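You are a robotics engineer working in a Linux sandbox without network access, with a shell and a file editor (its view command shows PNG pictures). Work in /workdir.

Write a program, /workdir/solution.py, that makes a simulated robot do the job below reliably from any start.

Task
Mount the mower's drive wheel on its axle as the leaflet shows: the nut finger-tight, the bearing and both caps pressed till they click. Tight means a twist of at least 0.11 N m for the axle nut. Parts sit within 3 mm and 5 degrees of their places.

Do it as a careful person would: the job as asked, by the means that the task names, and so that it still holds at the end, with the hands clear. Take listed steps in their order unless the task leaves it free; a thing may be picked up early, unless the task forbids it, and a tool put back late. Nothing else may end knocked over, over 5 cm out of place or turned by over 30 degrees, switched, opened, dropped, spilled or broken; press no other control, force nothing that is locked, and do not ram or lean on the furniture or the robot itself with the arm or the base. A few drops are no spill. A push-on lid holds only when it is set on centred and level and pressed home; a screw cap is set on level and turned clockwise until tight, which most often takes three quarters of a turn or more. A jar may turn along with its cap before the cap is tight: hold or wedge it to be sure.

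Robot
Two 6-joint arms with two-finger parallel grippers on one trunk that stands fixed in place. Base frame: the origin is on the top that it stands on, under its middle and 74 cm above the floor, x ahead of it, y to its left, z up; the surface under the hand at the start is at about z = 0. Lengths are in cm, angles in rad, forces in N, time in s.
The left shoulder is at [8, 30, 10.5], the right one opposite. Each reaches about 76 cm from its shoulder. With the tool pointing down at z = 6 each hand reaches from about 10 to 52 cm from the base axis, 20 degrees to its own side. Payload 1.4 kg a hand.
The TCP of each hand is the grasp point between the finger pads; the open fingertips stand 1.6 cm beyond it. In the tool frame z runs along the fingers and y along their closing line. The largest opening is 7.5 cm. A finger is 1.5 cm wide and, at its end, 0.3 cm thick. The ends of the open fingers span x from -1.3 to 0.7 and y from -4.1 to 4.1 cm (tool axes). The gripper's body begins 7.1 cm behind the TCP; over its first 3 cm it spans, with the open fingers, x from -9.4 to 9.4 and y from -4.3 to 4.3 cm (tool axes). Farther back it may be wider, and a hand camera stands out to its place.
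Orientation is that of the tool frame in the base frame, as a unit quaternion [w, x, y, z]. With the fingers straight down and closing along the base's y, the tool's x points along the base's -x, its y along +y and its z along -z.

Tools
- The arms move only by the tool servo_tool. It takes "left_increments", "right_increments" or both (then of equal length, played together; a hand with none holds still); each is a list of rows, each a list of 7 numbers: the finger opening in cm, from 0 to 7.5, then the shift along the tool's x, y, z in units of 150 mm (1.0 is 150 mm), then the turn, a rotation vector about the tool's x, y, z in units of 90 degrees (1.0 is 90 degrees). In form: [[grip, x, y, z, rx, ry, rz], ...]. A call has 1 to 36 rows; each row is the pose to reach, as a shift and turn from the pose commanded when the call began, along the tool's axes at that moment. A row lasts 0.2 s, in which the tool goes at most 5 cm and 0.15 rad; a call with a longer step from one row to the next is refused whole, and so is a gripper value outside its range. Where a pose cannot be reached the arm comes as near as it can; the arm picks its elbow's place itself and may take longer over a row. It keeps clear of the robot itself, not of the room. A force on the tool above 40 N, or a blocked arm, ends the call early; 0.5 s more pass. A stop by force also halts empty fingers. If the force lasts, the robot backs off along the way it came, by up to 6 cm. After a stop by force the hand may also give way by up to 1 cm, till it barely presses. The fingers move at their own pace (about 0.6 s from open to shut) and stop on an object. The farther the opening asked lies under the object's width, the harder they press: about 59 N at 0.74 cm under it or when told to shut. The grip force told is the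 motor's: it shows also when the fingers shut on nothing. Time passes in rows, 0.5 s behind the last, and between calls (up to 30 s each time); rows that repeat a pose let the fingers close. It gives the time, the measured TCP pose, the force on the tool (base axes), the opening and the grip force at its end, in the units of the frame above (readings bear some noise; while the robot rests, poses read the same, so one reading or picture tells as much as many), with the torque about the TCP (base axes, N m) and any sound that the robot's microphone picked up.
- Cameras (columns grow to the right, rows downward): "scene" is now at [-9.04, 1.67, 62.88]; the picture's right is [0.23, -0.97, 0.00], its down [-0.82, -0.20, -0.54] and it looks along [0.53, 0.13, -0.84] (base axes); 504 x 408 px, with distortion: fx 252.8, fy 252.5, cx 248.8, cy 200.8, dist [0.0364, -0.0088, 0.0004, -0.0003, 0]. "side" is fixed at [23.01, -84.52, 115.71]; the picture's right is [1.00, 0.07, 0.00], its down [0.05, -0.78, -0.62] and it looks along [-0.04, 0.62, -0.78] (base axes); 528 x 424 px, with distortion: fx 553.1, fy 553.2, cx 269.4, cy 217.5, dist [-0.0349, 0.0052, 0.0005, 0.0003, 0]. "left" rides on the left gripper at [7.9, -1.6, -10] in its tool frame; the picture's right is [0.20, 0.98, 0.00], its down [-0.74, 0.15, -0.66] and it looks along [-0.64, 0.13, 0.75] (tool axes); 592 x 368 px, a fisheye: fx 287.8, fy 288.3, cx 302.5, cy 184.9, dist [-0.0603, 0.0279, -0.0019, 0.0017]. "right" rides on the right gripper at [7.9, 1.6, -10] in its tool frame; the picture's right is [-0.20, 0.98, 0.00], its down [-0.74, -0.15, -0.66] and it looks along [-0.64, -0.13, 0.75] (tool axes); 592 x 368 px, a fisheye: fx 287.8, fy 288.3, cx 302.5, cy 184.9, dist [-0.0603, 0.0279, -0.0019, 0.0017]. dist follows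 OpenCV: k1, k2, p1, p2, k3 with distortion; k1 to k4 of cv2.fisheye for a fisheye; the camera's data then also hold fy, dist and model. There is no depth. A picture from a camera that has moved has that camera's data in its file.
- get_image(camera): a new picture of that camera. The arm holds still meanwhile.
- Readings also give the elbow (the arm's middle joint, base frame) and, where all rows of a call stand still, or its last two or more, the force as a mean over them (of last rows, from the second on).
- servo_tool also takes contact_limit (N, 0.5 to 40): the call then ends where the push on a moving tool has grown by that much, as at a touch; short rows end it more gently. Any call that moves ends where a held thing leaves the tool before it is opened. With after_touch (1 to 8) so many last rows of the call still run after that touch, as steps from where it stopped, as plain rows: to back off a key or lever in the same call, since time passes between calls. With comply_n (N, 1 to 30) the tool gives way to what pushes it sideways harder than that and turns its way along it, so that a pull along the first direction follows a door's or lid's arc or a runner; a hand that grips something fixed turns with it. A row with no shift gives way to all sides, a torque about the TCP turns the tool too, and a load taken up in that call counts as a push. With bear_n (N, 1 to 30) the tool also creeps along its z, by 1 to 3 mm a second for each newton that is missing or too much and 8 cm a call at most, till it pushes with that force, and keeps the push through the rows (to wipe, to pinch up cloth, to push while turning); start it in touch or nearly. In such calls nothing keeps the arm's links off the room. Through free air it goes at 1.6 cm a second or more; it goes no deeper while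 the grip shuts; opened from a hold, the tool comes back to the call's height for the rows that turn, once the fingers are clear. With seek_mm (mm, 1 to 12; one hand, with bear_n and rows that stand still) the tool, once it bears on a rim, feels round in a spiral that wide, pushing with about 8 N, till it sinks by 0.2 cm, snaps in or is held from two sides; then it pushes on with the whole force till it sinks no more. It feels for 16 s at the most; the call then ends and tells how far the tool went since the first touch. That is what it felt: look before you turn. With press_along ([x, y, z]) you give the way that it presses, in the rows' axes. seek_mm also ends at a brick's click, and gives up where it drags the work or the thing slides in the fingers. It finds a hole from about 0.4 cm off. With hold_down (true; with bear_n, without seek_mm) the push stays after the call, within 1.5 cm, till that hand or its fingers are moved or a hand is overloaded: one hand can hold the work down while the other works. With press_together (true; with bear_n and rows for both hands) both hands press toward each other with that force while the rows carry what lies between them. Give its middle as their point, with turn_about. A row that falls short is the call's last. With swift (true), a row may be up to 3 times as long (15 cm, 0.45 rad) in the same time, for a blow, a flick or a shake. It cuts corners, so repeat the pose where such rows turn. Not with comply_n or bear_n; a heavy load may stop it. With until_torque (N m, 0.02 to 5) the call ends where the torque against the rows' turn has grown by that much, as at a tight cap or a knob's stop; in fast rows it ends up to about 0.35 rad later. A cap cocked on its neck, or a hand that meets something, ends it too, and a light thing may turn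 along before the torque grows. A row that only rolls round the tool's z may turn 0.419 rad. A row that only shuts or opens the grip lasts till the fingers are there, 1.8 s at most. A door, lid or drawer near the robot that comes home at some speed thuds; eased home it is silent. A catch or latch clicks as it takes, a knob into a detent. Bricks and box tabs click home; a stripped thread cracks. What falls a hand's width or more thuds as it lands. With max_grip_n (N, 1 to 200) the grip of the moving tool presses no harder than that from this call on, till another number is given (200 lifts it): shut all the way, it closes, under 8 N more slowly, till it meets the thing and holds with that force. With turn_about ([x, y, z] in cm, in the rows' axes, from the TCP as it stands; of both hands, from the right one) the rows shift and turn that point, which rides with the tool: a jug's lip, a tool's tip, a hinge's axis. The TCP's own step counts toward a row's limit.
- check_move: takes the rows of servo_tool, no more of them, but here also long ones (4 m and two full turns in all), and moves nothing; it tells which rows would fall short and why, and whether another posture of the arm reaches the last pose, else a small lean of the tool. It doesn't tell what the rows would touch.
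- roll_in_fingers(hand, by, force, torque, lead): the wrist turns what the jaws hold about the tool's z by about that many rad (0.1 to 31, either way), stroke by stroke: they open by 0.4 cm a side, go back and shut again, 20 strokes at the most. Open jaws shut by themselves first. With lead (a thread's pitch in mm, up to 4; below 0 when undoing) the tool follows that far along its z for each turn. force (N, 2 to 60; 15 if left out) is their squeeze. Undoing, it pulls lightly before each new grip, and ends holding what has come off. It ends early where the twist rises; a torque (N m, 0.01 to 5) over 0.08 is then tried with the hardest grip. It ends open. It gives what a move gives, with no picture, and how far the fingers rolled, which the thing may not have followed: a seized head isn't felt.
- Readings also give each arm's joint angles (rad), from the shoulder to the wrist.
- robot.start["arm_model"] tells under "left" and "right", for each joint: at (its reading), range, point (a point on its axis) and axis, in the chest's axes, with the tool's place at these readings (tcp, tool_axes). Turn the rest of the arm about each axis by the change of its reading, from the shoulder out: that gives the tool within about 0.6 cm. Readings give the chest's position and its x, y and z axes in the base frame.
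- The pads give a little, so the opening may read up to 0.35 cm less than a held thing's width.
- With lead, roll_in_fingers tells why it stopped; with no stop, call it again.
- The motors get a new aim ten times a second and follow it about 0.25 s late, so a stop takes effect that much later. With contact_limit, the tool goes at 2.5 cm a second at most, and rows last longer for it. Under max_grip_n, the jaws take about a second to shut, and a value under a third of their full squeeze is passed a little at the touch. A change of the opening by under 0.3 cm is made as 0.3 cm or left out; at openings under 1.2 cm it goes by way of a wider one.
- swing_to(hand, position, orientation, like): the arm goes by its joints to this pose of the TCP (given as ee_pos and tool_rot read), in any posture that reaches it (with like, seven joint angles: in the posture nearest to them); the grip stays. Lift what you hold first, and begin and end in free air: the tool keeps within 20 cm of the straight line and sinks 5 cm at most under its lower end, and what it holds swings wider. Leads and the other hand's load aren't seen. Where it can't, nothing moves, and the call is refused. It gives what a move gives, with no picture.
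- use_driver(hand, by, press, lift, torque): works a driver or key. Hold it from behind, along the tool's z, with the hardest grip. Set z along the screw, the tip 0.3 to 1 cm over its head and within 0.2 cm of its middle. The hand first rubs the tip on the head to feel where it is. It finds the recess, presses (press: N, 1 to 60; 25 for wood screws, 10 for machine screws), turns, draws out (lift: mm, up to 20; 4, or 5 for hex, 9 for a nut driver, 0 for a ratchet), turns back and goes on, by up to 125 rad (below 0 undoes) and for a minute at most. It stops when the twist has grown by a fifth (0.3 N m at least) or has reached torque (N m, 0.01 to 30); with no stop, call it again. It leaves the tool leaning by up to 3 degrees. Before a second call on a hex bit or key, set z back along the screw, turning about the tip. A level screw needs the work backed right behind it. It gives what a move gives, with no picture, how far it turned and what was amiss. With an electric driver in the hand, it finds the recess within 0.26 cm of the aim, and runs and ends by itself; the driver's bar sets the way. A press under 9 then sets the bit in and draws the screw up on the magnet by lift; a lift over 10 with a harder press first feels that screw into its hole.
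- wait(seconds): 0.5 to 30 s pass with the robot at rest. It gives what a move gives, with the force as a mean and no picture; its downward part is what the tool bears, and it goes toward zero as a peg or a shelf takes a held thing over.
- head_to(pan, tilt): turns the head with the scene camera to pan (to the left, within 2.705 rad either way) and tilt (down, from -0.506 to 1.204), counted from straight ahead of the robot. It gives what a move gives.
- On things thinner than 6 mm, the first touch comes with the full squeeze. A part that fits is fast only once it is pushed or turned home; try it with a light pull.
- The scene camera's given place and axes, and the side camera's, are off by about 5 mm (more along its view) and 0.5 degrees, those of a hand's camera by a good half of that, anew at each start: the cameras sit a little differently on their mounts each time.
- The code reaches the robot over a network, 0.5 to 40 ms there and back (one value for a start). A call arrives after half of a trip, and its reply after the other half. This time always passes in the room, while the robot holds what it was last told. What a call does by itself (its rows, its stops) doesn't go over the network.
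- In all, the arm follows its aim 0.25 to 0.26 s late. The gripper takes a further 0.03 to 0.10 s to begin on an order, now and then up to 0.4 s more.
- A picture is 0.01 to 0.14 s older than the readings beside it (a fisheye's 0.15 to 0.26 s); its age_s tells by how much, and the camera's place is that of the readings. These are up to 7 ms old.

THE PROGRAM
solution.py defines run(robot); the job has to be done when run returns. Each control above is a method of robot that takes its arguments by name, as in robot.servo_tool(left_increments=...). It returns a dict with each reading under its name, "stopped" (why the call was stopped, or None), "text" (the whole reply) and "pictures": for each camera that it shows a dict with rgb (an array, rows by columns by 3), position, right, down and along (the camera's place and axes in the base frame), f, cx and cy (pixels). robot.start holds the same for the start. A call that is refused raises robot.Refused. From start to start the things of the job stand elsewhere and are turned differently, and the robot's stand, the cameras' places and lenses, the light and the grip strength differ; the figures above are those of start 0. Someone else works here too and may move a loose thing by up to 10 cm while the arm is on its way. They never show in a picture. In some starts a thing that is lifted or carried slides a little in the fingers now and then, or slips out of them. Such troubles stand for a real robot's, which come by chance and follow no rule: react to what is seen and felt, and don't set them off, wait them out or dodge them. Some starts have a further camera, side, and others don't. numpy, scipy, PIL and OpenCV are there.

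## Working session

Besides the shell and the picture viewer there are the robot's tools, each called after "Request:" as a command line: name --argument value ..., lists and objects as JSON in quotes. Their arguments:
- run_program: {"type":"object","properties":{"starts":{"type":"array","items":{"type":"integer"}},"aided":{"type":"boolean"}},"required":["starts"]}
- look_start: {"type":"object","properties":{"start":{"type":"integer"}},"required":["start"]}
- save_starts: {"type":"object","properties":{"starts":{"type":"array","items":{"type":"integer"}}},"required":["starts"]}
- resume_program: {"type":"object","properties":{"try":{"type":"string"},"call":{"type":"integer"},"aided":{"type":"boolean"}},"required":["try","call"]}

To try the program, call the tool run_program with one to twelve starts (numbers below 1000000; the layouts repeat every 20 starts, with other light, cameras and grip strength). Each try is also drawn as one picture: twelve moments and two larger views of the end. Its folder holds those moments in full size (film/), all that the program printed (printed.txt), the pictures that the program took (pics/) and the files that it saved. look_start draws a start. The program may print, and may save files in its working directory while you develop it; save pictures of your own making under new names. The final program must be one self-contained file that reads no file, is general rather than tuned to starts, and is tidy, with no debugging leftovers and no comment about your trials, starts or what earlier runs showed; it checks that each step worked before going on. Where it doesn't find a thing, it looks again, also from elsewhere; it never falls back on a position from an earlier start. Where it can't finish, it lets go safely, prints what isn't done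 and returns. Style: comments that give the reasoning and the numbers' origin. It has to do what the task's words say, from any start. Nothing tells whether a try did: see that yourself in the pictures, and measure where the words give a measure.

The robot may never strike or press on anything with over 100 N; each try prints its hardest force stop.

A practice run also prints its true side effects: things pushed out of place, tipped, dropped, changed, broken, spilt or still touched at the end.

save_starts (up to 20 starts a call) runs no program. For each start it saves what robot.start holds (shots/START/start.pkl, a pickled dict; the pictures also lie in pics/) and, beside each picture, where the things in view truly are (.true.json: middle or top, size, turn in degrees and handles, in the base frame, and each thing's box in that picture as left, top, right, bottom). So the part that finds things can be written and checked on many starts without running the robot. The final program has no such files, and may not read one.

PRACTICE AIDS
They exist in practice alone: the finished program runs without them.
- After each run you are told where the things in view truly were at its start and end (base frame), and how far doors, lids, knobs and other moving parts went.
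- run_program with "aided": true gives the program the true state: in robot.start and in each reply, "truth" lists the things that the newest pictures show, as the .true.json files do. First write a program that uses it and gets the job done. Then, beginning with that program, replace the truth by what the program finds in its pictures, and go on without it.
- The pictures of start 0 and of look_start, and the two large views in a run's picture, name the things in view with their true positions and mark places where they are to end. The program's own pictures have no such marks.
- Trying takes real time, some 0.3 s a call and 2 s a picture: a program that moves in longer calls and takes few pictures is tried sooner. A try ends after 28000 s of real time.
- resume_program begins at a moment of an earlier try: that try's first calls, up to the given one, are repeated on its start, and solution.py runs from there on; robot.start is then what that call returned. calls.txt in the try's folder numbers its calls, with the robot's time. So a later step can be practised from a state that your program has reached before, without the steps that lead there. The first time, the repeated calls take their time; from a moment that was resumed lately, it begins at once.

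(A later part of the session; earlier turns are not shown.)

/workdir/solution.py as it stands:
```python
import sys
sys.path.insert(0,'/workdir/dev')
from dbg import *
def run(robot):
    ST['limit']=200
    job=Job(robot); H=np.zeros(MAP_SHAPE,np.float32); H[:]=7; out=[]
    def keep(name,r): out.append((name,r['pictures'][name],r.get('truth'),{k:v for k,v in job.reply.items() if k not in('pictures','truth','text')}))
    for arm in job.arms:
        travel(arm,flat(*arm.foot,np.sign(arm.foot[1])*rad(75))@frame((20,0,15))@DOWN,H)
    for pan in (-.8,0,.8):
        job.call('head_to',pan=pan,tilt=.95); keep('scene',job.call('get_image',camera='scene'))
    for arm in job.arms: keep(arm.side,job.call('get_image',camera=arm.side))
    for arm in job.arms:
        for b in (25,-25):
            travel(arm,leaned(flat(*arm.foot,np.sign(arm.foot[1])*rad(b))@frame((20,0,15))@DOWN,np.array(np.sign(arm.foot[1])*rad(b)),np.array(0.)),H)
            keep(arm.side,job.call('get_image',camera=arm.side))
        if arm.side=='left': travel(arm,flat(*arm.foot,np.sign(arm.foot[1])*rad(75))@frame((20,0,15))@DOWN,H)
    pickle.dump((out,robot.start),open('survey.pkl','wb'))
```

```bash
cd /workdir; wc -l src/*.py dev/*.py; cat build.py; cat src/a_geometry.py
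```

```text
   244 src/a_geometry.py
   144 src/b_things.py
   274 src/c_arm.py
    81 src/d_room.py
   108 src/e_finding.py
   269 src/f_bench.py
   400 src/g_job.py
    15 dev/armmask.py
    41 dev/cam.py
  1520 dev/core.py
    15 dev/data.py
    54 dev/dbg.py
    69 dev/dry.py
     9 dev/ed.py
    64 dev/edge.py
    23 dev/evalspots.py
    37 dev/ex.py
    49 dev/geo_board.py
    40 dev/geo_board2.py
    42 dev/geo_finger.py
    63 dev/geo_parts.py
    32 dev/geo_s.py
    22 dev/geo_w2.py
    15 dev/hull.py
    37 dev/kin.py
    20 dev/mont.py
    32 dev/plans.py
    16 dev/sig.py
    18 dev/sig2.py
  3753 total
import glob,sys,re
src=''.join(open(f).read() for f in sorted(glob.glob('/workdir/src/[a-z]_*.py')))
open('/workdir/dev/core.py','w').write(src)
if 'final' in sys.argv:
    out=''.join(l for l in src.splitlines(True) if not l.rstrip().endswith('# DBG'))
    open('/workdir/solution.py','w').write(out)
from itertools import chain

import cv2
import numpy as np
from scipy.ndimage import distance_transform_edt
from scipy.optimize import least_squares
from scipy.spatial.transform import Rotation

# ---------------------------------------------------------------- poses (4 x 4 matrices, cm)

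UP = np.array([0., 0., 1.])
inv = np.linalg.inv
norm = np.linalg.norm
rad = np.radians


class Trouble(Exception):
    """A step did not work; the text says what was seen."""


def frame(shift=(0, 0, 0), turn=(0, 0, 0)):
    """Pose from a shift and a rotation vector; both may be stacked."""
    shift, turn = np.broadcast_arrays(np.asarray(shift, float), np.asarray(turn, float))
    T = np.zeros(shift.shape[:-1] + (4, 4))
    T[..., :3, :3] = Rotation.from_rotvec(turn.reshape(-1, 3).copy()).as_matrix().reshape(shift.shape + (3,))
    T[..., :3, 3] = shift
    T[..., 3, 3] = 1
    return T


def twist(T):
    """Shift and rotation vector of a pose: the inverse of frame()."""
    turn = Rotation.from_matrix(T[..., :3, :3].reshape(-1, 3, 3)).as_rotvec()
    return np.concatenate([T[..., :3, 3], turn.reshape(T.shape[:-2] + (3,))], -1)


def nudge(x):
    return frame(x[..., :3], x[..., 3:])


def put(T, points):
    """Points carried by a pose (or by each of a stack of poses)."""
    return points @ T[..., :3, :3].swapaxes(-1, -2) + T[..., None, :3, 3]


def flat(x, y, yaw=0., z=0.):
    return frame((x, y, z), yaw * UP)


def raised(T, height):
    return frame(np.multiply.outer(height, UP)) @ T


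def yaw_of(T):
    return np.arctan2(T[..., 1, 0], T[..., 0, 0])


def wrap(angle):
    return (angle + np.pi) % (2 * np.pi) - np.pi


def ring(radius, z, count=16):
    a = np.arange(count) * 2 * np.pi / count
    return np.c_[radius * np.cos(a), radius * np.sin(a), np.full(count, z)]


def box(xs, ys, zs):
    return np.array([(x, y, z) for x in xs for y in ys for z in zs], float)


# ---------------------------------------------------------------- cameras

class Camera:
    """One picture with its lens and the pose it was taken from."""

    def __init__(self, picture):
        self.rgb = picture['rgb'].astype(np.float32)
        self.pose = frame(picture['position'], Rotation.from_matrix(
            np.array([picture['right'], picture['down'], picture['along']]).T).as_rotvec())
        self.focal = np.array([picture['f'], picture.get('fy', picture['f'])])
        self.centre = np.array([picture['cx'], picture['cy']])
        self.dist = np.array(picture['dist'])
        self.fisheye = picture['model'] == 'fisheye'
        self.hidden = np.zeros(self.rgb.shape[:2], np.uint8)

    def project(self, points):
        X = (points - self.pose[:3, 3]) @ self.pose[:3, :3]
        k = self.dist
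        if self.fisheye:
            r = np.hypot(X[..., 0], X[..., 1]) + 1e-9
            t = np.minimum(np.arctan2(r, X[..., 2]), 1.5)
            xy = X[..., :2] * (t * np.polyval([*k[::-1], 1], t * t) / r)[..., None]
        else:
            x, y = np.moveaxis((X[..., :2] / np.maximum(X[..., 2:], 1e-3)).clip(-9, 9), -1, 0)
            r2 = np.minimum(x * x + y * y, 4)
            d = np.polyval([k[4], k[1], k[0], 1], r2)
            xy = np.stack([x * d + 2 * k[2] * x * y + k[3] * (r2 + 2 * x * x),
                           y * d + k[2] * (r2 + 2 * y * y) + 2 * k[3] * x * y], -1)
        return xy * self.focal + self.centre

    def eye(self, T):
        """Where the camera is, in the frame of a thing."""
        return (inv(T) @ self.pose)[:3, 3]

    def cover(self, bodies):
        """The pixels that convex bodies (lists of points) cover."""
        mask = np.zeros_like(self.hidden)
        for points in bodies:
            way = points - self.pose[:3, 3]
            ahead = way @ self.pose[:3, 2] > .2 * norm(way, axis=1)
            if ahead.any():
                cv2.fillConvexPoly(mask, cv2.convexHull(self.project(points[ahead]).round().astype(np.int32)), 1)
        return mask

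    def hide(self, bodies):
        self.hidden |= self.cover(bodies)

    def sees(self, uv):
        rows, columns = self.hidden.shape
        u, v = np.moveaxis(uv.round().astype(int), -1, 0)
        inside = (u > 3) & (u < columns - 4) & (v > 3) & (v < rows - 4)
        if self.fisheye:                     # the lens's circle ends 60 degrees off its axis
            inside &= norm((uv - self.centre) / self.focal, axis=-1) < 0.97
        return inside & (self.hidden[v.clip(0, rows - 1), u.clip(0, columns - 1)] == 0)


def sample(image, uv, how=cv2.INTER_LINEAR):
    uv = uv.astype(np.float32)
    return cv2.remap(image, uv[..., 0], uv[..., 1], how, borderMode=cv2.BORDER_REPLICATE)


# ---------------------------------------------------------------- edge models
# A model is a table of edge points: place, tangent, outward direction, and the colour by which
# the inside outshines the outside (all zero: any change of colour counts).

LIGHT = np.full(3, 1 / 3)
DARK = -LIGHT
RED = np.array([1, -.7, -.3])
ORANGE = np.array([1., 0, -1])
BRASS = np.array([.2, .8, -1])
GREY = np.array([-1., 0, 1])
ANY = np.zeros(3)


def arc(radius, z, colour, count, middle=0., half=np.pi, at=(0, 0)):
    a = middle + half * (2 * (np.arange(count) + .5) / count - 1)
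    out = np.c_[np.cos(a), np.sin(a), 0 * a]
    return np.c_[radius * out + (*at, z), np.cross(UP, out), out, np.tile(colour, (count, 1))]


def edge(a, b, out, colour, count):
    a, b = np.array(a, float), np.array(b, float)
    points = a + np.outer((np.arange(count) + .5) / count, b - a)
    return np.c_[points, np.tile(np.r_[(b - a) / norm(b - a), out, colour], (count, 1))]


def flanks(radius, z0, z1, eye, colour, count, at=(0, 0)):
    """The two sides of an upright cylinder as seen from the eye."""
    way = eye[:2] - at
    half = np.arccos(min(radius / norm(way), .99))
    sides = []
    for a in np.arctan2(way[1], way[0]) + np.array([-half, half]):
        out = np.array([np.cos(a), np.sin(a), 0])
        sides.append(edge(radius * out + (*at, z0), radius * out + (*at, z1), out, colour, count))
    return np.concatenate(sides)


def near(radius, z, eye, colour, count, half=1.3):
    return arc(radius, z, colour, count, np.arctan2(eye[1], eye[0]), half)


def far(radius, z, eye, colour, count, half=1.4):
    return near(radius, z, -eye, colour, count, half)


def image_edges(cam, T, model):
    """Pixel, unit tangent and outward unit normal of each model point."""
    uv = cam.project(put(T, model[:, :3]))
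    along = cam.project(put(T, model[:, :3] + .01 * model[:, 3:6])) - uv
    out = cam.project(put(T, model[:, :3] + .01 * model[:, 6:9])) - uv
    along /= norm(along, axis=1, keepdims=True) + 1e-12
    normal = np.c_[along[:, 1], -along[:, 0]]
    return uv, along, normal * np.sign((normal * out).sum(1, keepdims=True))


def contrast(step, colour):
    """How strongly a step in colour (last axis) speaks for edges of these colours."""
    return np.where(colour.any(-1), (step * colour).sum(-1), norm(step, axis=-1) / 1.7)


def measure(cam, T, model, reach):
    """Finds each model edge within `reach` pixels, to a fraction of a pixel."""
    uv, along, normal = image_edges(cam, T, model)
    s = np.arange(-reach - 1, reach + 1.01, .5)
    line = uv[:, None] + s[:, None] * normal[:, None]
    profile = sum(sample(cam.rgb, line + k * along[:, None], cv2.INTER_CUBIC) for k in (-.8, 0, .8)) / 3
    step = contrast(profile[:, :-2] - profile[:, 2:], model[:, None, 9:])
    mid = step[:, 1:-1]
    peaks = np.where((mid >= step[:, :-2]) & (mid >= step[:, 2:]), mid * np.exp(-.5 * (s[2:-2] / reach) ** 2), -1)
    best, each = peaks.argmax(1), np.arange(len(model))
    a, b, c = (step[each, best + k] for k in range(3))
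    offset = s[best + 2] + .25 * (a - c) / np.minimum(a - 2 * b + c, -1e-6)
    seen = cam.sees(uv)
    return uv + offset[:, None] * normal, normal, seen, seen & (peaks.max(1) > 0) & (b > 2)


def scan(cam, T, model, shifts, blur=1.2):
    """The best of many shifts (base frame) of a model, with its mean edge strength (0 to 1)."""
    smooth = cv2.GaussianBlur(cam.rgb, (0, 0), blur)
    _, _, normal = image_edges(cam, T, model)
    uv = cam.project(put(T, model[:, :3]) + shifts[:, None])
    step = sample(smooth, uv - .5 * normal) - sample(smooth, uv + .5 * normal)
    strength = np.tanh(contrast(step, model[:, 9:]) / 5) * cam.sees(uv)
    score = strength.mean(1)
    return score.max(), frame(shifts[score.argmax()]) @ T


def lattice(reach, step, heights=(0.,)):
    a = np.arange(-reach, reach + 1e-6, step)
    return np.stack(np.meshgrid(a, a, heights), -1).reshape(-1, 3)


class Fit:
    """A model laid on a picture. `spread` says how far each of the six coordinates may give."""

    def __init__(self, cam, edges, T, spread, reaches=(4, 3, 2, 1.5)):
        x, stiffness = np.zeros(6), np.diag(1 / np.asarray(spread, float) ** 2)
        steps = nudge(1e-4 * np.r_[np.zeros((1, 6)), np.eye(6)])
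        for reach in reaches:
            model = edges(cam.eye(T @ nudge(x)))
            found, normal, seen, good = measure(cam, T @ nudge(x), model, reach)
            for _ in range(3):
                self.pose = T @ nudge(x)
                misses = ((cam.project(put(self.pose @ steps, model[:, :3])) - found) * normal).sum(-1)
                miss, slope = misses[0], (misses[1:] - misses[0]).T / 1e-4
                # Edges are good to half a pixel; those that miss by more count less and less.
                weight = good / (1 + (3 * miss / reach) ** 2) / .5
                self.slope, self.miss = slope * weight[:, None], miss * weight
                x = x - np.linalg.solve(self.slope.T @ self.slope + stiffness,
                                        self.slope.T @ self.miss + stiffness @ x)
        self.agree = good & (np.abs(miss) < .8)
        self.seen = seen.mean()
        self.share = self.agree.sum() / max(seen.sum(), 1)
        self.points = put(self.pose, model[:, :3])  # DBG
```

```bash
cd /workdir; cat src/b_things.py src/c_arm.py
```

```text
# ---------------------------------------------------------------- the things of the job
# All sizes were measured from pictures of the parts. Each thing's frame stands on its underside,
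# on its axis; the base's x runs from the axle to the drive shaft.

BOARD_TOP = 1.8
ARM_TOP = BOARD_TOP + .48            # the red arm that carries axle and shaft
AXLE_TOP = BOARD_TOP + 6.72
SHAFT_TOP = BOARD_TOP + 2.59
SHAFT_X = 5.0
BOARD_X, BOARD_Y = (-3.994, 8.354), (-12.948, 9.382)


def base_edges(eye):
    (x0, x1), (y0, y1), z, shaft = BOARD_X, BOARD_Y, BOARD_TOP, (SHAFT_X, 0)
    rows = [edge((x0, y0, z), (x0, y1, z), (-1, 0, 0), LIGHT, 30), edge((x1, y0, z), (x1, y1, z), (1, 0, 0), LIGHT, 30),
            edge((x0, y0, z), (x1, y0, z), (0, -1, 0), LIGHT, 16), edge((x0, y1, z), (x1, y1, z), (0, 1, 0), LIGHT, 16),
            arc(2.0, ARM_TOP, RED, 20, np.pi, np.pi / 2), arc(2.4, ARM_TOP, RED, 20, 0, np.pi / 2, shaft),
            flanks(.6, ARM_TOP + .5, AXLE_TOP - 1.6, eye, ANY, 8), axle_tip_edges(eye),
            flanks(.58, ARM_TOP + .3, SHAFT_TOP - .3, eye, ANY, 5, shaft)]
    rows += [arc(.394, z + .07, (-1, 0, .6), 12, at=(x, y)) for x in (-2.91, 7.27) for y in (-11.87, 8.304)]
    # The lever's detent holes lie on a circle round the shaft.
    rows += [arc(.323, z, DARK, 12, at=(SHAFT_X + 8.6 * np.cos(a), 8.6 * np.sin(a)))
             for a in rad([-73.9, -83.9, -111.9, -121.9, -131.9])]
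    return np.concatenate(rows)


def axle_tip_edges(eye):
    return np.concatenate([arc(.4, AXLE_TOP, ANY, 16), flanks(.5, AXLE_TOP - .9, AXLE_TOP - .3, eye, ANY, 3)])


def shield_edges(eye):
    return np.concatenate([arc(7.2, .2, GREY + DARK, 60), arc(.665, .2, LIGHT - GREY, 16, at=(SHAFT_X, 0)),
                           arc(.652, 1.59, DARK, 14), near(1.21, 1.59, eye, LIGHT, 16), near(1.21, .2, eye, DARK, 16)])


def gear_edges(eye):
    rows = [arc(.6, 1.4, DARK, 16)]
    for a in np.arange(13) * 2 * np.pi / 13:
        out, side = np.array([np.cos(a), np.sin(a), 0]), np.array([-np.sin(a), np.cos(a), 0])
        rows += [edge(1.15 * out + s * .192 * side + 1.4 * UP, 1.45 * out + s * .125 * side + 1.4 * UP, s * side, ANY, 2)
                 for s in (-1, 1)]
        rows.append(arc(1.5, 1.4, ANY, 1, a))
    return np.concatenate(rows)


def pinion_cap_edges(eye):
    return np.concatenate([far(.935, .87, eye, ORANGE, 16), near(.935, 0, eye, ORANGE, 16, 1.4),
                           flanks(.935, .2, .7, eye, ORANGE, 3)])


def wheel_edges(eye):
    return np.concatenate([arc(7.272, 4.1, LIGHT, 48), far(6.848, 4.07, eye, DARK, 30, 2.), arc(2.095, 4.27, ANY, 24),
                           arc(1.44, 4.28, DARK, 20), far(.642, 3.38, eye, DARK, 10, 1.5), near(2.49, 3.31, eye, ANY, 12),
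                           near(2.54, 2.86, eye, ANY, 12), near(2.108, 3.39, eye, ANY, 12)])


def bearing_edges(eye):
    return np.concatenate([far(1.61, 1.14, eye, ANY, 24, 1.7), near(1.61, 1.08, eye, ANY, 16), arc(1.194, 1.2, DARK, 24),
                           arc(.86, 1.2, LIGHT, 20), arc(.64, 1.2, ANY, 16), near(1.39, 0, eye, ANY, 10, 1.)])


def nut_edges(eye):
    rows = [arc(.535, 1.2, ANY, 14), near(1.12, .15, eye, BRASS, 16, 1.7)]
    for a in np.arange(6) * np.pi / 3:
        out, side = np.array([np.cos(a), np.sin(a), 0]), np.array([-np.sin(a), np.cos(a), 0])
        middle = .848 * out + 1.15 * UP
        rows.append(edge(middle - .39 * side, middle + .39 * side, out, ANY, 3))
    return np.concatenate(rows)


def hub_cap_edges(eye):
    return np.concatenate([far(2.495, 2.66, eye, RED, 24), near(2.495, 0, eye, RED, 24, 1.4),
                           flanks(2.495, .4, 2.2, eye, RED, 8)])


class Part:
    def __init__(self, name, edges, shape, repeat, width, tips, seat, entry, x=0.):
        self.name, self.edges = name, edges
        self.shape = shape                   # stacked cylinders: (radius, from z, to z)
        self.repeat = repeat                 # turn after which it looks the same (0: round)
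        self.width, self.tips = width, tips  # width where it is gripped, height of the fingertips there
        self.opening = min(7.5, width + 2.2)
        self.seat = seat                     # height of its underside when mounted
        self.place = frame((x, 0, seat))     # ... and its pose on the base
        self.entry = entry - seat            # how far over its seat it begins to slide on
        self.radius, self.height = max(s[0] for s in shape), max(s[2] for s in shape)

    def bodies(self, T, margin=0.):
        return [put(T, np.r_[ring(r + margin, z0, 24), ring(r + margin, z1, 24)]) for r, z0, z1 in self.shape]


SHIELD = Part('dust shield', shield_edges, [(7.2, 0, .2), (1.21, .2, 1.6)], 2 * np.pi, 2.42, .45, ARM_TOP, AXLE_TOP)
GEAR = Part('pinion gear', gear_edges, [(1.5, 0, 1.4)], 2 * np.pi / 13, 2.6, .35, 2.58, SHAFT_TOP, SHAFT_X)
PINION_CAP = Part('pinion cap', pinion_cap_edges, [(.95, 0, 1.)], 0, 1.9, .25, 4.0, SHAFT_TOP, SHAFT_X)
WHEEL = Part('drive wheel', wheel_edges, [(9.9, 0, 4.4)], 0, 4.2, 3.7, 2.7, AXLE_TOP - 1.17)
BEARING = Part('wheel bearing', bearing_edges, [(1.59, 0, 1.2)], 0, 3.1, .6, 6.1, AXLE_TOP)
NUT = Part('axle nut', nut_edges, [(1.09, 0, 1.2)], np.pi / 3, 1.65, .45, 7.37, AXLE_TOP)
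HUB_CAP = Part('hub cap', hub_cap_edges, [(2.5, 0, 2.9)], 0, 5.0, 1.2, 6.1, 6.97)
PARTS = [SHIELD, GEAR, PINION_CAP, WHEEL, BEARING, NUT, HUB_CAP]      # in the leaflet's order

# ---------------------------------------------------------------- the gripper (tool frame)

TIP = 1.55                           # the fingertips stand this far beyond the TCP
# Cuts through a finger: z, least x, greatest x, thickness outward from its pad.
FINGER_CUTS = [(TIP, -.6, .65, .3), (-1.3, -3.3, .65, .8), (-3.6, -5.6, .7, 1.75), (-6.5, -9.6, .7, 3.9)]
FINGER_COLOUR = np.array([-1., -.1, .4])


def finger_edges(opening):
    rows = []
    for s in (-1, 1):
        def at(x, y, z):
            return x, s * (opening / 2 + y), z
        rows += [edge(at(.6, .295, 1.3), at(.6, .634, -.6), (0, s, 0), FINGER_COLOUR, 10),
                 edge(at(.6, .788, -1.3), at(.6, 1.742, -3.6), (0, s, 0), FINGER_COLOUR, 12),
                 edge(at(-.65, -.042, 1.3), at(-3.4, .113, -1.5), (0, -s, 0), FINGER_COLOUR, 14),
                 edge(at(.5, 0, TIP), at(-.3, 0, TIP), (0, -s, 0), FINGER_COLOUR, 5),
                 edge(at(.6, .06, 1.512), at(.6, .2, 1.512), UP, FINGER_COLOUR, 3)]
    return np.concatenate(rows)


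def slab(cut0, cut1, step):
    """Points on the sides of a body between two rectangles (z, x0, x1, y0, y1)."""
    points = []
    for z, x0, x1, y0, y1 in np.linspace(cut0, cut1, 2 + int(abs(cut1[0] - cut0[0]) / step)):
        xs, ys = (np.linspace(a, b, 2 + int(abs(b - a) / step)) for a, b in ((x0, x1), (y0, y1)))
        points += [(x, y, z) for x in xs for y in (y0, y1)] + [(x, y, z) for x in (x0, x1) for y in ys[1:-1]]
    return np.array(points)


def finger_bodies(opening, margin=0.):
    bodies = []
    for s in (-1, 1):
        cuts = [(z + margin, x0 - margin, x1 + margin, s * (opening / 2 - margin), s * (opening / 2 + y + margin))
                for z, x0, x1, y in FINGER_CUTS]
        bodies += [slab(a, b, 1.1) for a, b in zip(cuts, cuts[1:])]
    return bodies


PALM = slab((-7., -9.6, 1., -5.5, 5.5), (-10., -9.6, 1., -5.5, 5.5), 2.5)
WRIST = np.r_[slab((-7.1, 1., 9.4, -4.3, 4.3), (-10., 1., 9.4, -4.3, 4.3), 3.1),      # with the camera
              slab((-14., -8.4, 0., -4., 4.), (-24., -8.4, 0., -4., 4.), 5.1)]


# ---------------------------------------------------------------- an arm

DOWN = frame(turn=(0, np.pi, 0))     # fingers down, the hand camera on the robot's side
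JOINTS = [0, 1, 3, 4, 5, 6]          # the third of the seven readings is no joint
ROW_UNITS = np.array([15.] * 3 + [np.pi / 2] * 3)
MOUNTS = {'left': frame((7.84, -1.635, -10.09), (-.5987, -.487, 1.3041)),
          'right': frame((7.84, 1.635, -10.09), (-.5139, -.632, 1.6901))}
GAINS = np.array([8000.] * 3 + [1000.] * 3)      # N cm for each rad that a joint trails its command
# How far the real arm may differ from its readings: six joint offsets, the shoulder's sag with
# reach, the place (as the head camera has it) and tilt of its foot, and the camera's seat on its mount.
ERROR_SPREAD = np.r_[[rad(2.5)] * 6, rad(.5), 1., 1., .2, rad([.3, .3, .01]), .25, .2, .33, [rad(.3)] * 3]
# What that model leaves unexplained in one picture.
VIEW_SPREAD = np.r_[[.04] * 3, [rad(.12)] * 3]


class Place:
    """Where a thing rests. `spread` is the trust in the first guess (x, y, yaw)."""

    def __init__(self, x, y, yaw=0., z=0., spread=(3., 3., 3.)):
        self.guess, self.spread = np.array([x, y, yaw], float), np.array(spread)
        self.at, self.z = self.guess.copy(), z

    @property
    def pose(self):
        return flat(*self.at, self.z)


class Arm:
    """Moves by true poses: what the camera has seen corrects what the motors read."""

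    def __init__(self, job, side, start):
        self.job, self.side = job, side
        model, chest = start['arm_model'][side], np.array(start['chest position'])
        self.rest, self.range = np.array(model['at'])[JOINTS], np.array(model['range'])[JOINTS]
        self.points, self.axes = np.array(model['point'])[JOINTS] + chest, np.array(model['axis'])[JOINTS]
        self.axes /= norm(self.axes, axis=1, keepdims=True)
        self.screws = np.zeros((6, 4, 4))
        self.screws[:, :3, :3] = np.cross(np.eye(3), self.axes[:, None])
        self.screws[:, :3, 3] = np.cross(self.points, self.axes)
        self.tool = frame(chest + model['tcp'], Rotation.from_matrix(np.transpose(model['tool_axes'])).as_rotvec())
        self.foot = self.points[0, :2]
        self.error, self.views = np.zeros(len(ERROR_SPREAD)), []
        self.grip = 7.5
        self.load, self.hold = None, None            # the part in the fingers and its pose in the tool frame
        self.aim = self.angles                       # joint angles of the commanded pose
        self.lag = np.zeros(6)                       # how far the command must lead for the joints to arrive

    # ---- readings

    def read(self, key):
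        return self.job.reply[f'{self.side}_{key}']

    @property
    def reading(self):
        return frame(self.read('ee_pos'), Rotation.from_quat(np.roll(self.read('tool_rot'), -1)).as_rotvec())

    @property
    def angles(self):
        """Joint angles that fit the tool's place, which is read more finely than the joints."""
        return self.inverse(self.reading, np.array(self.read('joint angles'))[JOINTS], 3)[0]

    @property
    def pose(self):
        return self.true_pose(self.angles)

    @property
    def holds(self):
        """Whether the opening fits the part in the fingers; the pads give by up to 0.35 cm."""
        return self.load is not None and -.45 < self.read('opening') - self.load.width < .15

    # ---- kinematics

    def links(self, q):
        a = (q - self.rest)[..., None, None]
        T = np.eye(4) + np.sin(a) * self.screws + (1 - np.cos(a)) * (self.screws @ self.screws)
        for i in range(1, 6):
            T[..., i, :, :] = T[..., i - 1, :, :] @ T[..., i, :, :]
        return T

    def forward(self, q):
        return self.links(q)[..., 5, :, :] @ self.tool

    def slope(self, links):
        """How the tool shifts and turns with each joint."""
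        axes = (links[..., :3, :3] @ self.axes[..., None])[..., 0]
        points = put(links, self.points[:, None])[..., 0, :]
        return np.concatenate([np.cross(axes, (links[..., 5:, :, :] @ self.tool)[..., :3, 3] - points), axes], -1)

    def inverse(self, T, q, rounds=20):
        """Damped Newton steps; gives the angles and by how many cm they miss the pose."""
        q = np.broadcast_to(q, T.shape[:-2] + (6,)).copy()
        for _ in range(rounds):
            links = self.links(q)
            now = links[..., 5, :, :] @ self.tool
            miss = np.concatenate([T[..., :3, 3] - now[..., :3, 3], 20 * twist(T @ inv(now))[..., 3:]], -1)
            if np.abs(miss).max() < 1e-3:
                break
            slope = self.slope(links) * np.repeat([1, 20], 3)
            step = np.linalg.solve(slope @ slope.swapaxes(-1, -2) + .3 * np.eye(6), slope @ miss[..., None])[..., 0]
            q += step / np.maximum(1, np.abs(step).max(-1, keepdims=True) / .4)
            q[..., 2] = q[..., 2].clip(.1, 2.75)     # keep the elbow up and bent
        return q, norm(miss, axis=-1)

    def offsets(self, q, error):
        offsets = np.broadcast_to(error[:6], q.shape).copy()
        offsets[..., 1] += error[6] * (q[..., 1] - .4)
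        return offsets

    def true_pose(self, q, error=None):
        error = self.error if error is None else error
        foot = flat(*self.foot)
        return foot @ nudge(error[7:13]) @ inv(foot) @ self.forward(q + self.offsets(q, error))

    def reach(self, T):
        """Angles that bring the real tool to these poses, and the room (rad) left to the joints' ends."""
        foot = flat(*self.foot)
        T = foot @ inv(nudge(self.error[7:13])) @ inv(foot) @ T
        wrist = put(T, np.array([[-4.4, 0, -16.5]]))[..., 0, :]          # where the last two axes cross
        bearing = self.bearing(wrist)
        q = np.broadcast_to([0, .6, 1.5, .9, np.pi / 2, 0], T.shape[:-2] + (6,)).copy()
        q[..., 0] = bearing * self.axes[0, 2]
        q[..., 5] = wrap(yaw_of(T @ DOWN) - bearing) * np.sign(self.axes[5, 2])
        q, miss = self.inverse(T, q)
        q = q - self.offsets(q - self.error[:6], self.error)
        room = np.minimum(q - self.range[:, 0], self.range[:, 1] - q).min(-1)
        return q, np.where(miss < .02, room, -1.)

    def bodies(self, margin=0.):
        """Convex bodies that hold the arm as it stands: foot, upper arm, forearm, wrist and hand."""
        q = self.angles
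        joints = put(self.links(q + self.offsets(q, self.error)), self.points[:, None])[:, 0]
        ball = np.concatenate([ring(np.cos(a), np.sin(a), 10) for a in rad([-75, -40, 0, 40, 75])])
        ends = [(joints[0] - 4 * UP, 4.8), (joints[1], 4.5), (.45 * joints[1] + .55 * joints[2], 3.4), (joints[2], 6.2),
                (joints[3], 4.), (joints[5], 4.5)]
        limbs = [np.r_[a + (r + margin) * ball, b + (s + margin) * ball] for (a, r), (b, s) in zip(ends, ends[1:])]
        return limbs + [put(self.pose, body) for body in finger_bodies(self.grip, margin) + [PALM, WRIST]]

    def bearing(self, points):
        return np.arctan2(points[..., 1] - self.foot[1], points[..., 0] - self.foot[0])

    # ---- pictures and calibration

    def look(self):
        """A picture from the hand, placed as truly as is known, with the gripper masked out."""
        cam = Camera(self.job.call('get_image', camera=self.side)['pictures'][self.side])
        cam.angles = self.inverse(cam.pose @ inv(MOUNTS[self.side]), self.angles, 3)[0]
        cam.opening = self.read('opening')
        self.job.record(self, cam)  # DBG
        return self.placed(cam)

    def camera_pose(self, q):
        return self.true_pose(q) @ MOUNTS[self.side] @ nudge(self.error[13:])

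    def placed(self, cam):
        cam.tool = self.true_pose(cam.angles)
        cam.pose = self.camera_pose(cam.angles)
        cam.hidden[:] = 0
        cam.hide(put(cam.tool, body) for body in finger_bodies(cam.opening, .1) + [PALM])
        return cam

    def learn(self, cam, fit, place):
        """Keeps what a fit says about a thing's pose before the camera (place None: the fingers)."""
        u, s, vt = np.linalg.svd(fit.slope, full_matrices=False)
        slope, miss = s[:, None] * vt, u.T @ fit.miss
        soften = inv(np.linalg.cholesky(np.eye(6) + slope @ np.diag(VIEW_SPREAD ** 2) @ slope.T))
        self.views.append((cam.angles, place, inv(fit.pose) @ cam.pose, soften @ slope, soften @ miss))
        del self.views[12:-24]                       # the first, spread-out views and the newest ones stay

    def calibrate(self):
        """The arm's errors and the things' places that best explain all its pictures."""
        angles, owners, seen, slopes, misses = zip(*self.views)
        angles, seen, slopes, misses = map(np.array, (angles, seen, slopes, misses))
        places = list(dict.fromkeys(p for p in owners if p))
        index = np.array([places.index(p) if p else 0 for p in owners])
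        fingers = np.array([p is None for p in owners])[:, None, None]
        heights, n = np.array([p.z for p in places]), len(ERROR_SPREAD)
        guess = np.concatenate([np.zeros(n)] + [p.guess for p in places])
        spread = np.concatenate([ERROR_SPREAD] + [p.spread for p in places])

        def residuals(x):
            tools = self.true_pose(angles, x[:n])
            at = x[n:].reshape(-1, 3)
            things = np.where(fingers, tools, frame(np.c_[at[:, :2], heights], at[:, 2:] * UP)[index])
            off = twist(seen @ inv(tools @ MOUNTS[self.side] @ nudge(x[13:n])) @ things)
            return np.r_[((slopes @ off[..., None])[..., 0] + misses).ravel(), (x - guess) / spread]

        start = np.concatenate([self.error] + [p.at for p in places])
        result = least_squares(residuals, start, x_scale=spread, loss='soft_l1', f_scale=2.5, max_nfev=12)
        self.error = result.x[:n]
        for place, at in zip(places, result.x[n:].reshape(-1, 3)):
            place.at = at
        self.job.log('calibrate', self.side, np.round(norm(result.fun[:6 * len(angles)].reshape(-1, 6), axis=1), 1)[-12:], 'dq', np.round(np.degrees(self.error[:7]), 2), 'foot', np.round(self.error[7:10], 2), np.round(np.degrees(self.error[10:12]), 2), 'mount', np.round(self.error[13:16], 2), np.round(np.degrees(self.error[16:]), 2), 'last', np.round(places[index[-1]].at, 3))  # DBG

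    # ---- motion

    def send(self, path, rest=0, **options):
        """Commands a list of joint angles, one row each."""
        path = np.clip(np.r_[path, [path[-1]] * rest] if rest else path, self.range[:, 0] + .005, self.range[:, 1] - .005)
        for first in range(0, len(path), 22):        # 22 rows turn by less than half a circle
            piece = path[first:first + 22]
            rows = np.c_[np.full(len(piece), self.grip), twist(inv(self.forward(self.aim)) @ self.forward(piece)) / ROW_UNITS]
            reply = self.job.call('servo_tool', **{self.side + '_increments': rows.tolist()}, **options)
            self.aim = piece[-1]
            if reply['stopped']:
                self.aim = self.angles
                raise Trouble(f"the {self.side} arm was stopped: {reply['stopped']}")

    def follow(self, corners, speed=3., turn=.12, rest=0, **options):
        """Runs through these joint angles at up to `speed` cm and `turn` rad a row, easing in and out."""
        corners = np.r_[[self.aim], np.reshape(corners, (-1, 6)) + self.lag]
        path = np.concatenate([np.linspace(a, b, 12, endpoint=False) for a, b in zip(corners, corners[1:])] + [corners[-1:]])
        poses = self.forward(path)
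        steps = twist(inv(poses[:-1]) @ poses[1:])
        rows = np.maximum(norm(steps[:, :3], axis=1) / speed, norm(steps[:, 3:], axis=1) / turn)
        length = np.r_[0, np.cumsum(rows + 1e-9)]
        count = int(np.ceil(length[-1])) + (2 if length[-1] > 1 else 0)
        pace = np.minimum(1, np.minimum(np.arange(count) + 1, count - np.arange(count)) * .4)
        when = np.cumsum(pace) / pace.sum() * length[-1]
        self.send(np.stack([np.interp(when, length, column) for column in path.T], 1), rest, **options)

    def line(self, goal, speed=1.5, rest=0, **options):
        """A straight move of the tool."""
        start = self.wanted
        way = twist(inv(start) @ goal)
        count = 1 + int(norm(way[:3]) + 10 * norm(way[3:]))
        q, room = self.reach(start @ nudge(np.linspace(0, way, count + 1)[1:]))
        if room.min() < -.03:
            raise Trouble(f'the {self.side} arm cannot reach {goal[:3, 3].round(1)}')
        self.follow(q, speed, rest=rest, **options)

    def settle(self, goal, tolerance, tries=5):
        """Comes to rest exactly at a pose.

        Friction leaves each joint up to 0.015 rad short, so the command is led on by what is
        still missing, until the tool is within `tolerance` sideways."""
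        q = self.reach(goal)[0]
        self.line(goal, .7, rest=1)
        for _ in range(tries):
            miss = twist(inv(self.pose) @ goal)
            if norm((goal[:3, :3] @ miss[:3]) * [1, 1, .6]) < tolerance and norm(miss[3:]) < rad(1):
                break
            self.steer(q, .8)
            self.follow([q], rest=1)
        self.job.log('  settled', _, np.round(twist(inv(self.pose) @ goal) * [1, 1, 1, 57.3, 57.3, 57.3], 2), 'lag', np.round(self.lag * 1e3, 1))  # DBG
        if norm((self.pose - goal)[:3, 3]) > .45:
            raise Trouble(f'something keeps the {self.side} hand from {goal[:3, 3].round(1)}')

    def steer(self, q, share):
        self.lag = self.lag + (share * (q - self.angles)).clip(-.025, .025)

    def bear(self, force):
        """Presses straight down on what the tool touches.

        The wrist is far softer than the shoulder, so a command that merely lies lower would also
        tip the tool and push it sideways. Here each joint is led by its own share of the torque."""
        q = self.angles
        self.lag = -force * self.slope(self.links(q))[:, 2] / GAINS
        self.follow([q], .6, rest=2)

    @property
    def wanted(self):
        """The pose that the arm was last sent to."""
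        return self.true_pose(self.aim - self.lag)

    def lift(self, rise):
        """Straight up from where the tool really is."""
        goal, self.lag = raised(self.pose, rise), np.zeros(6)
        self.line(goal, 1., rest=2)

    def fingers(self, opening, **options):
        self.grip = float(np.clip(opening, 0, 7.5))
        self.send(np.array([self.aim] * 3), **options)
```

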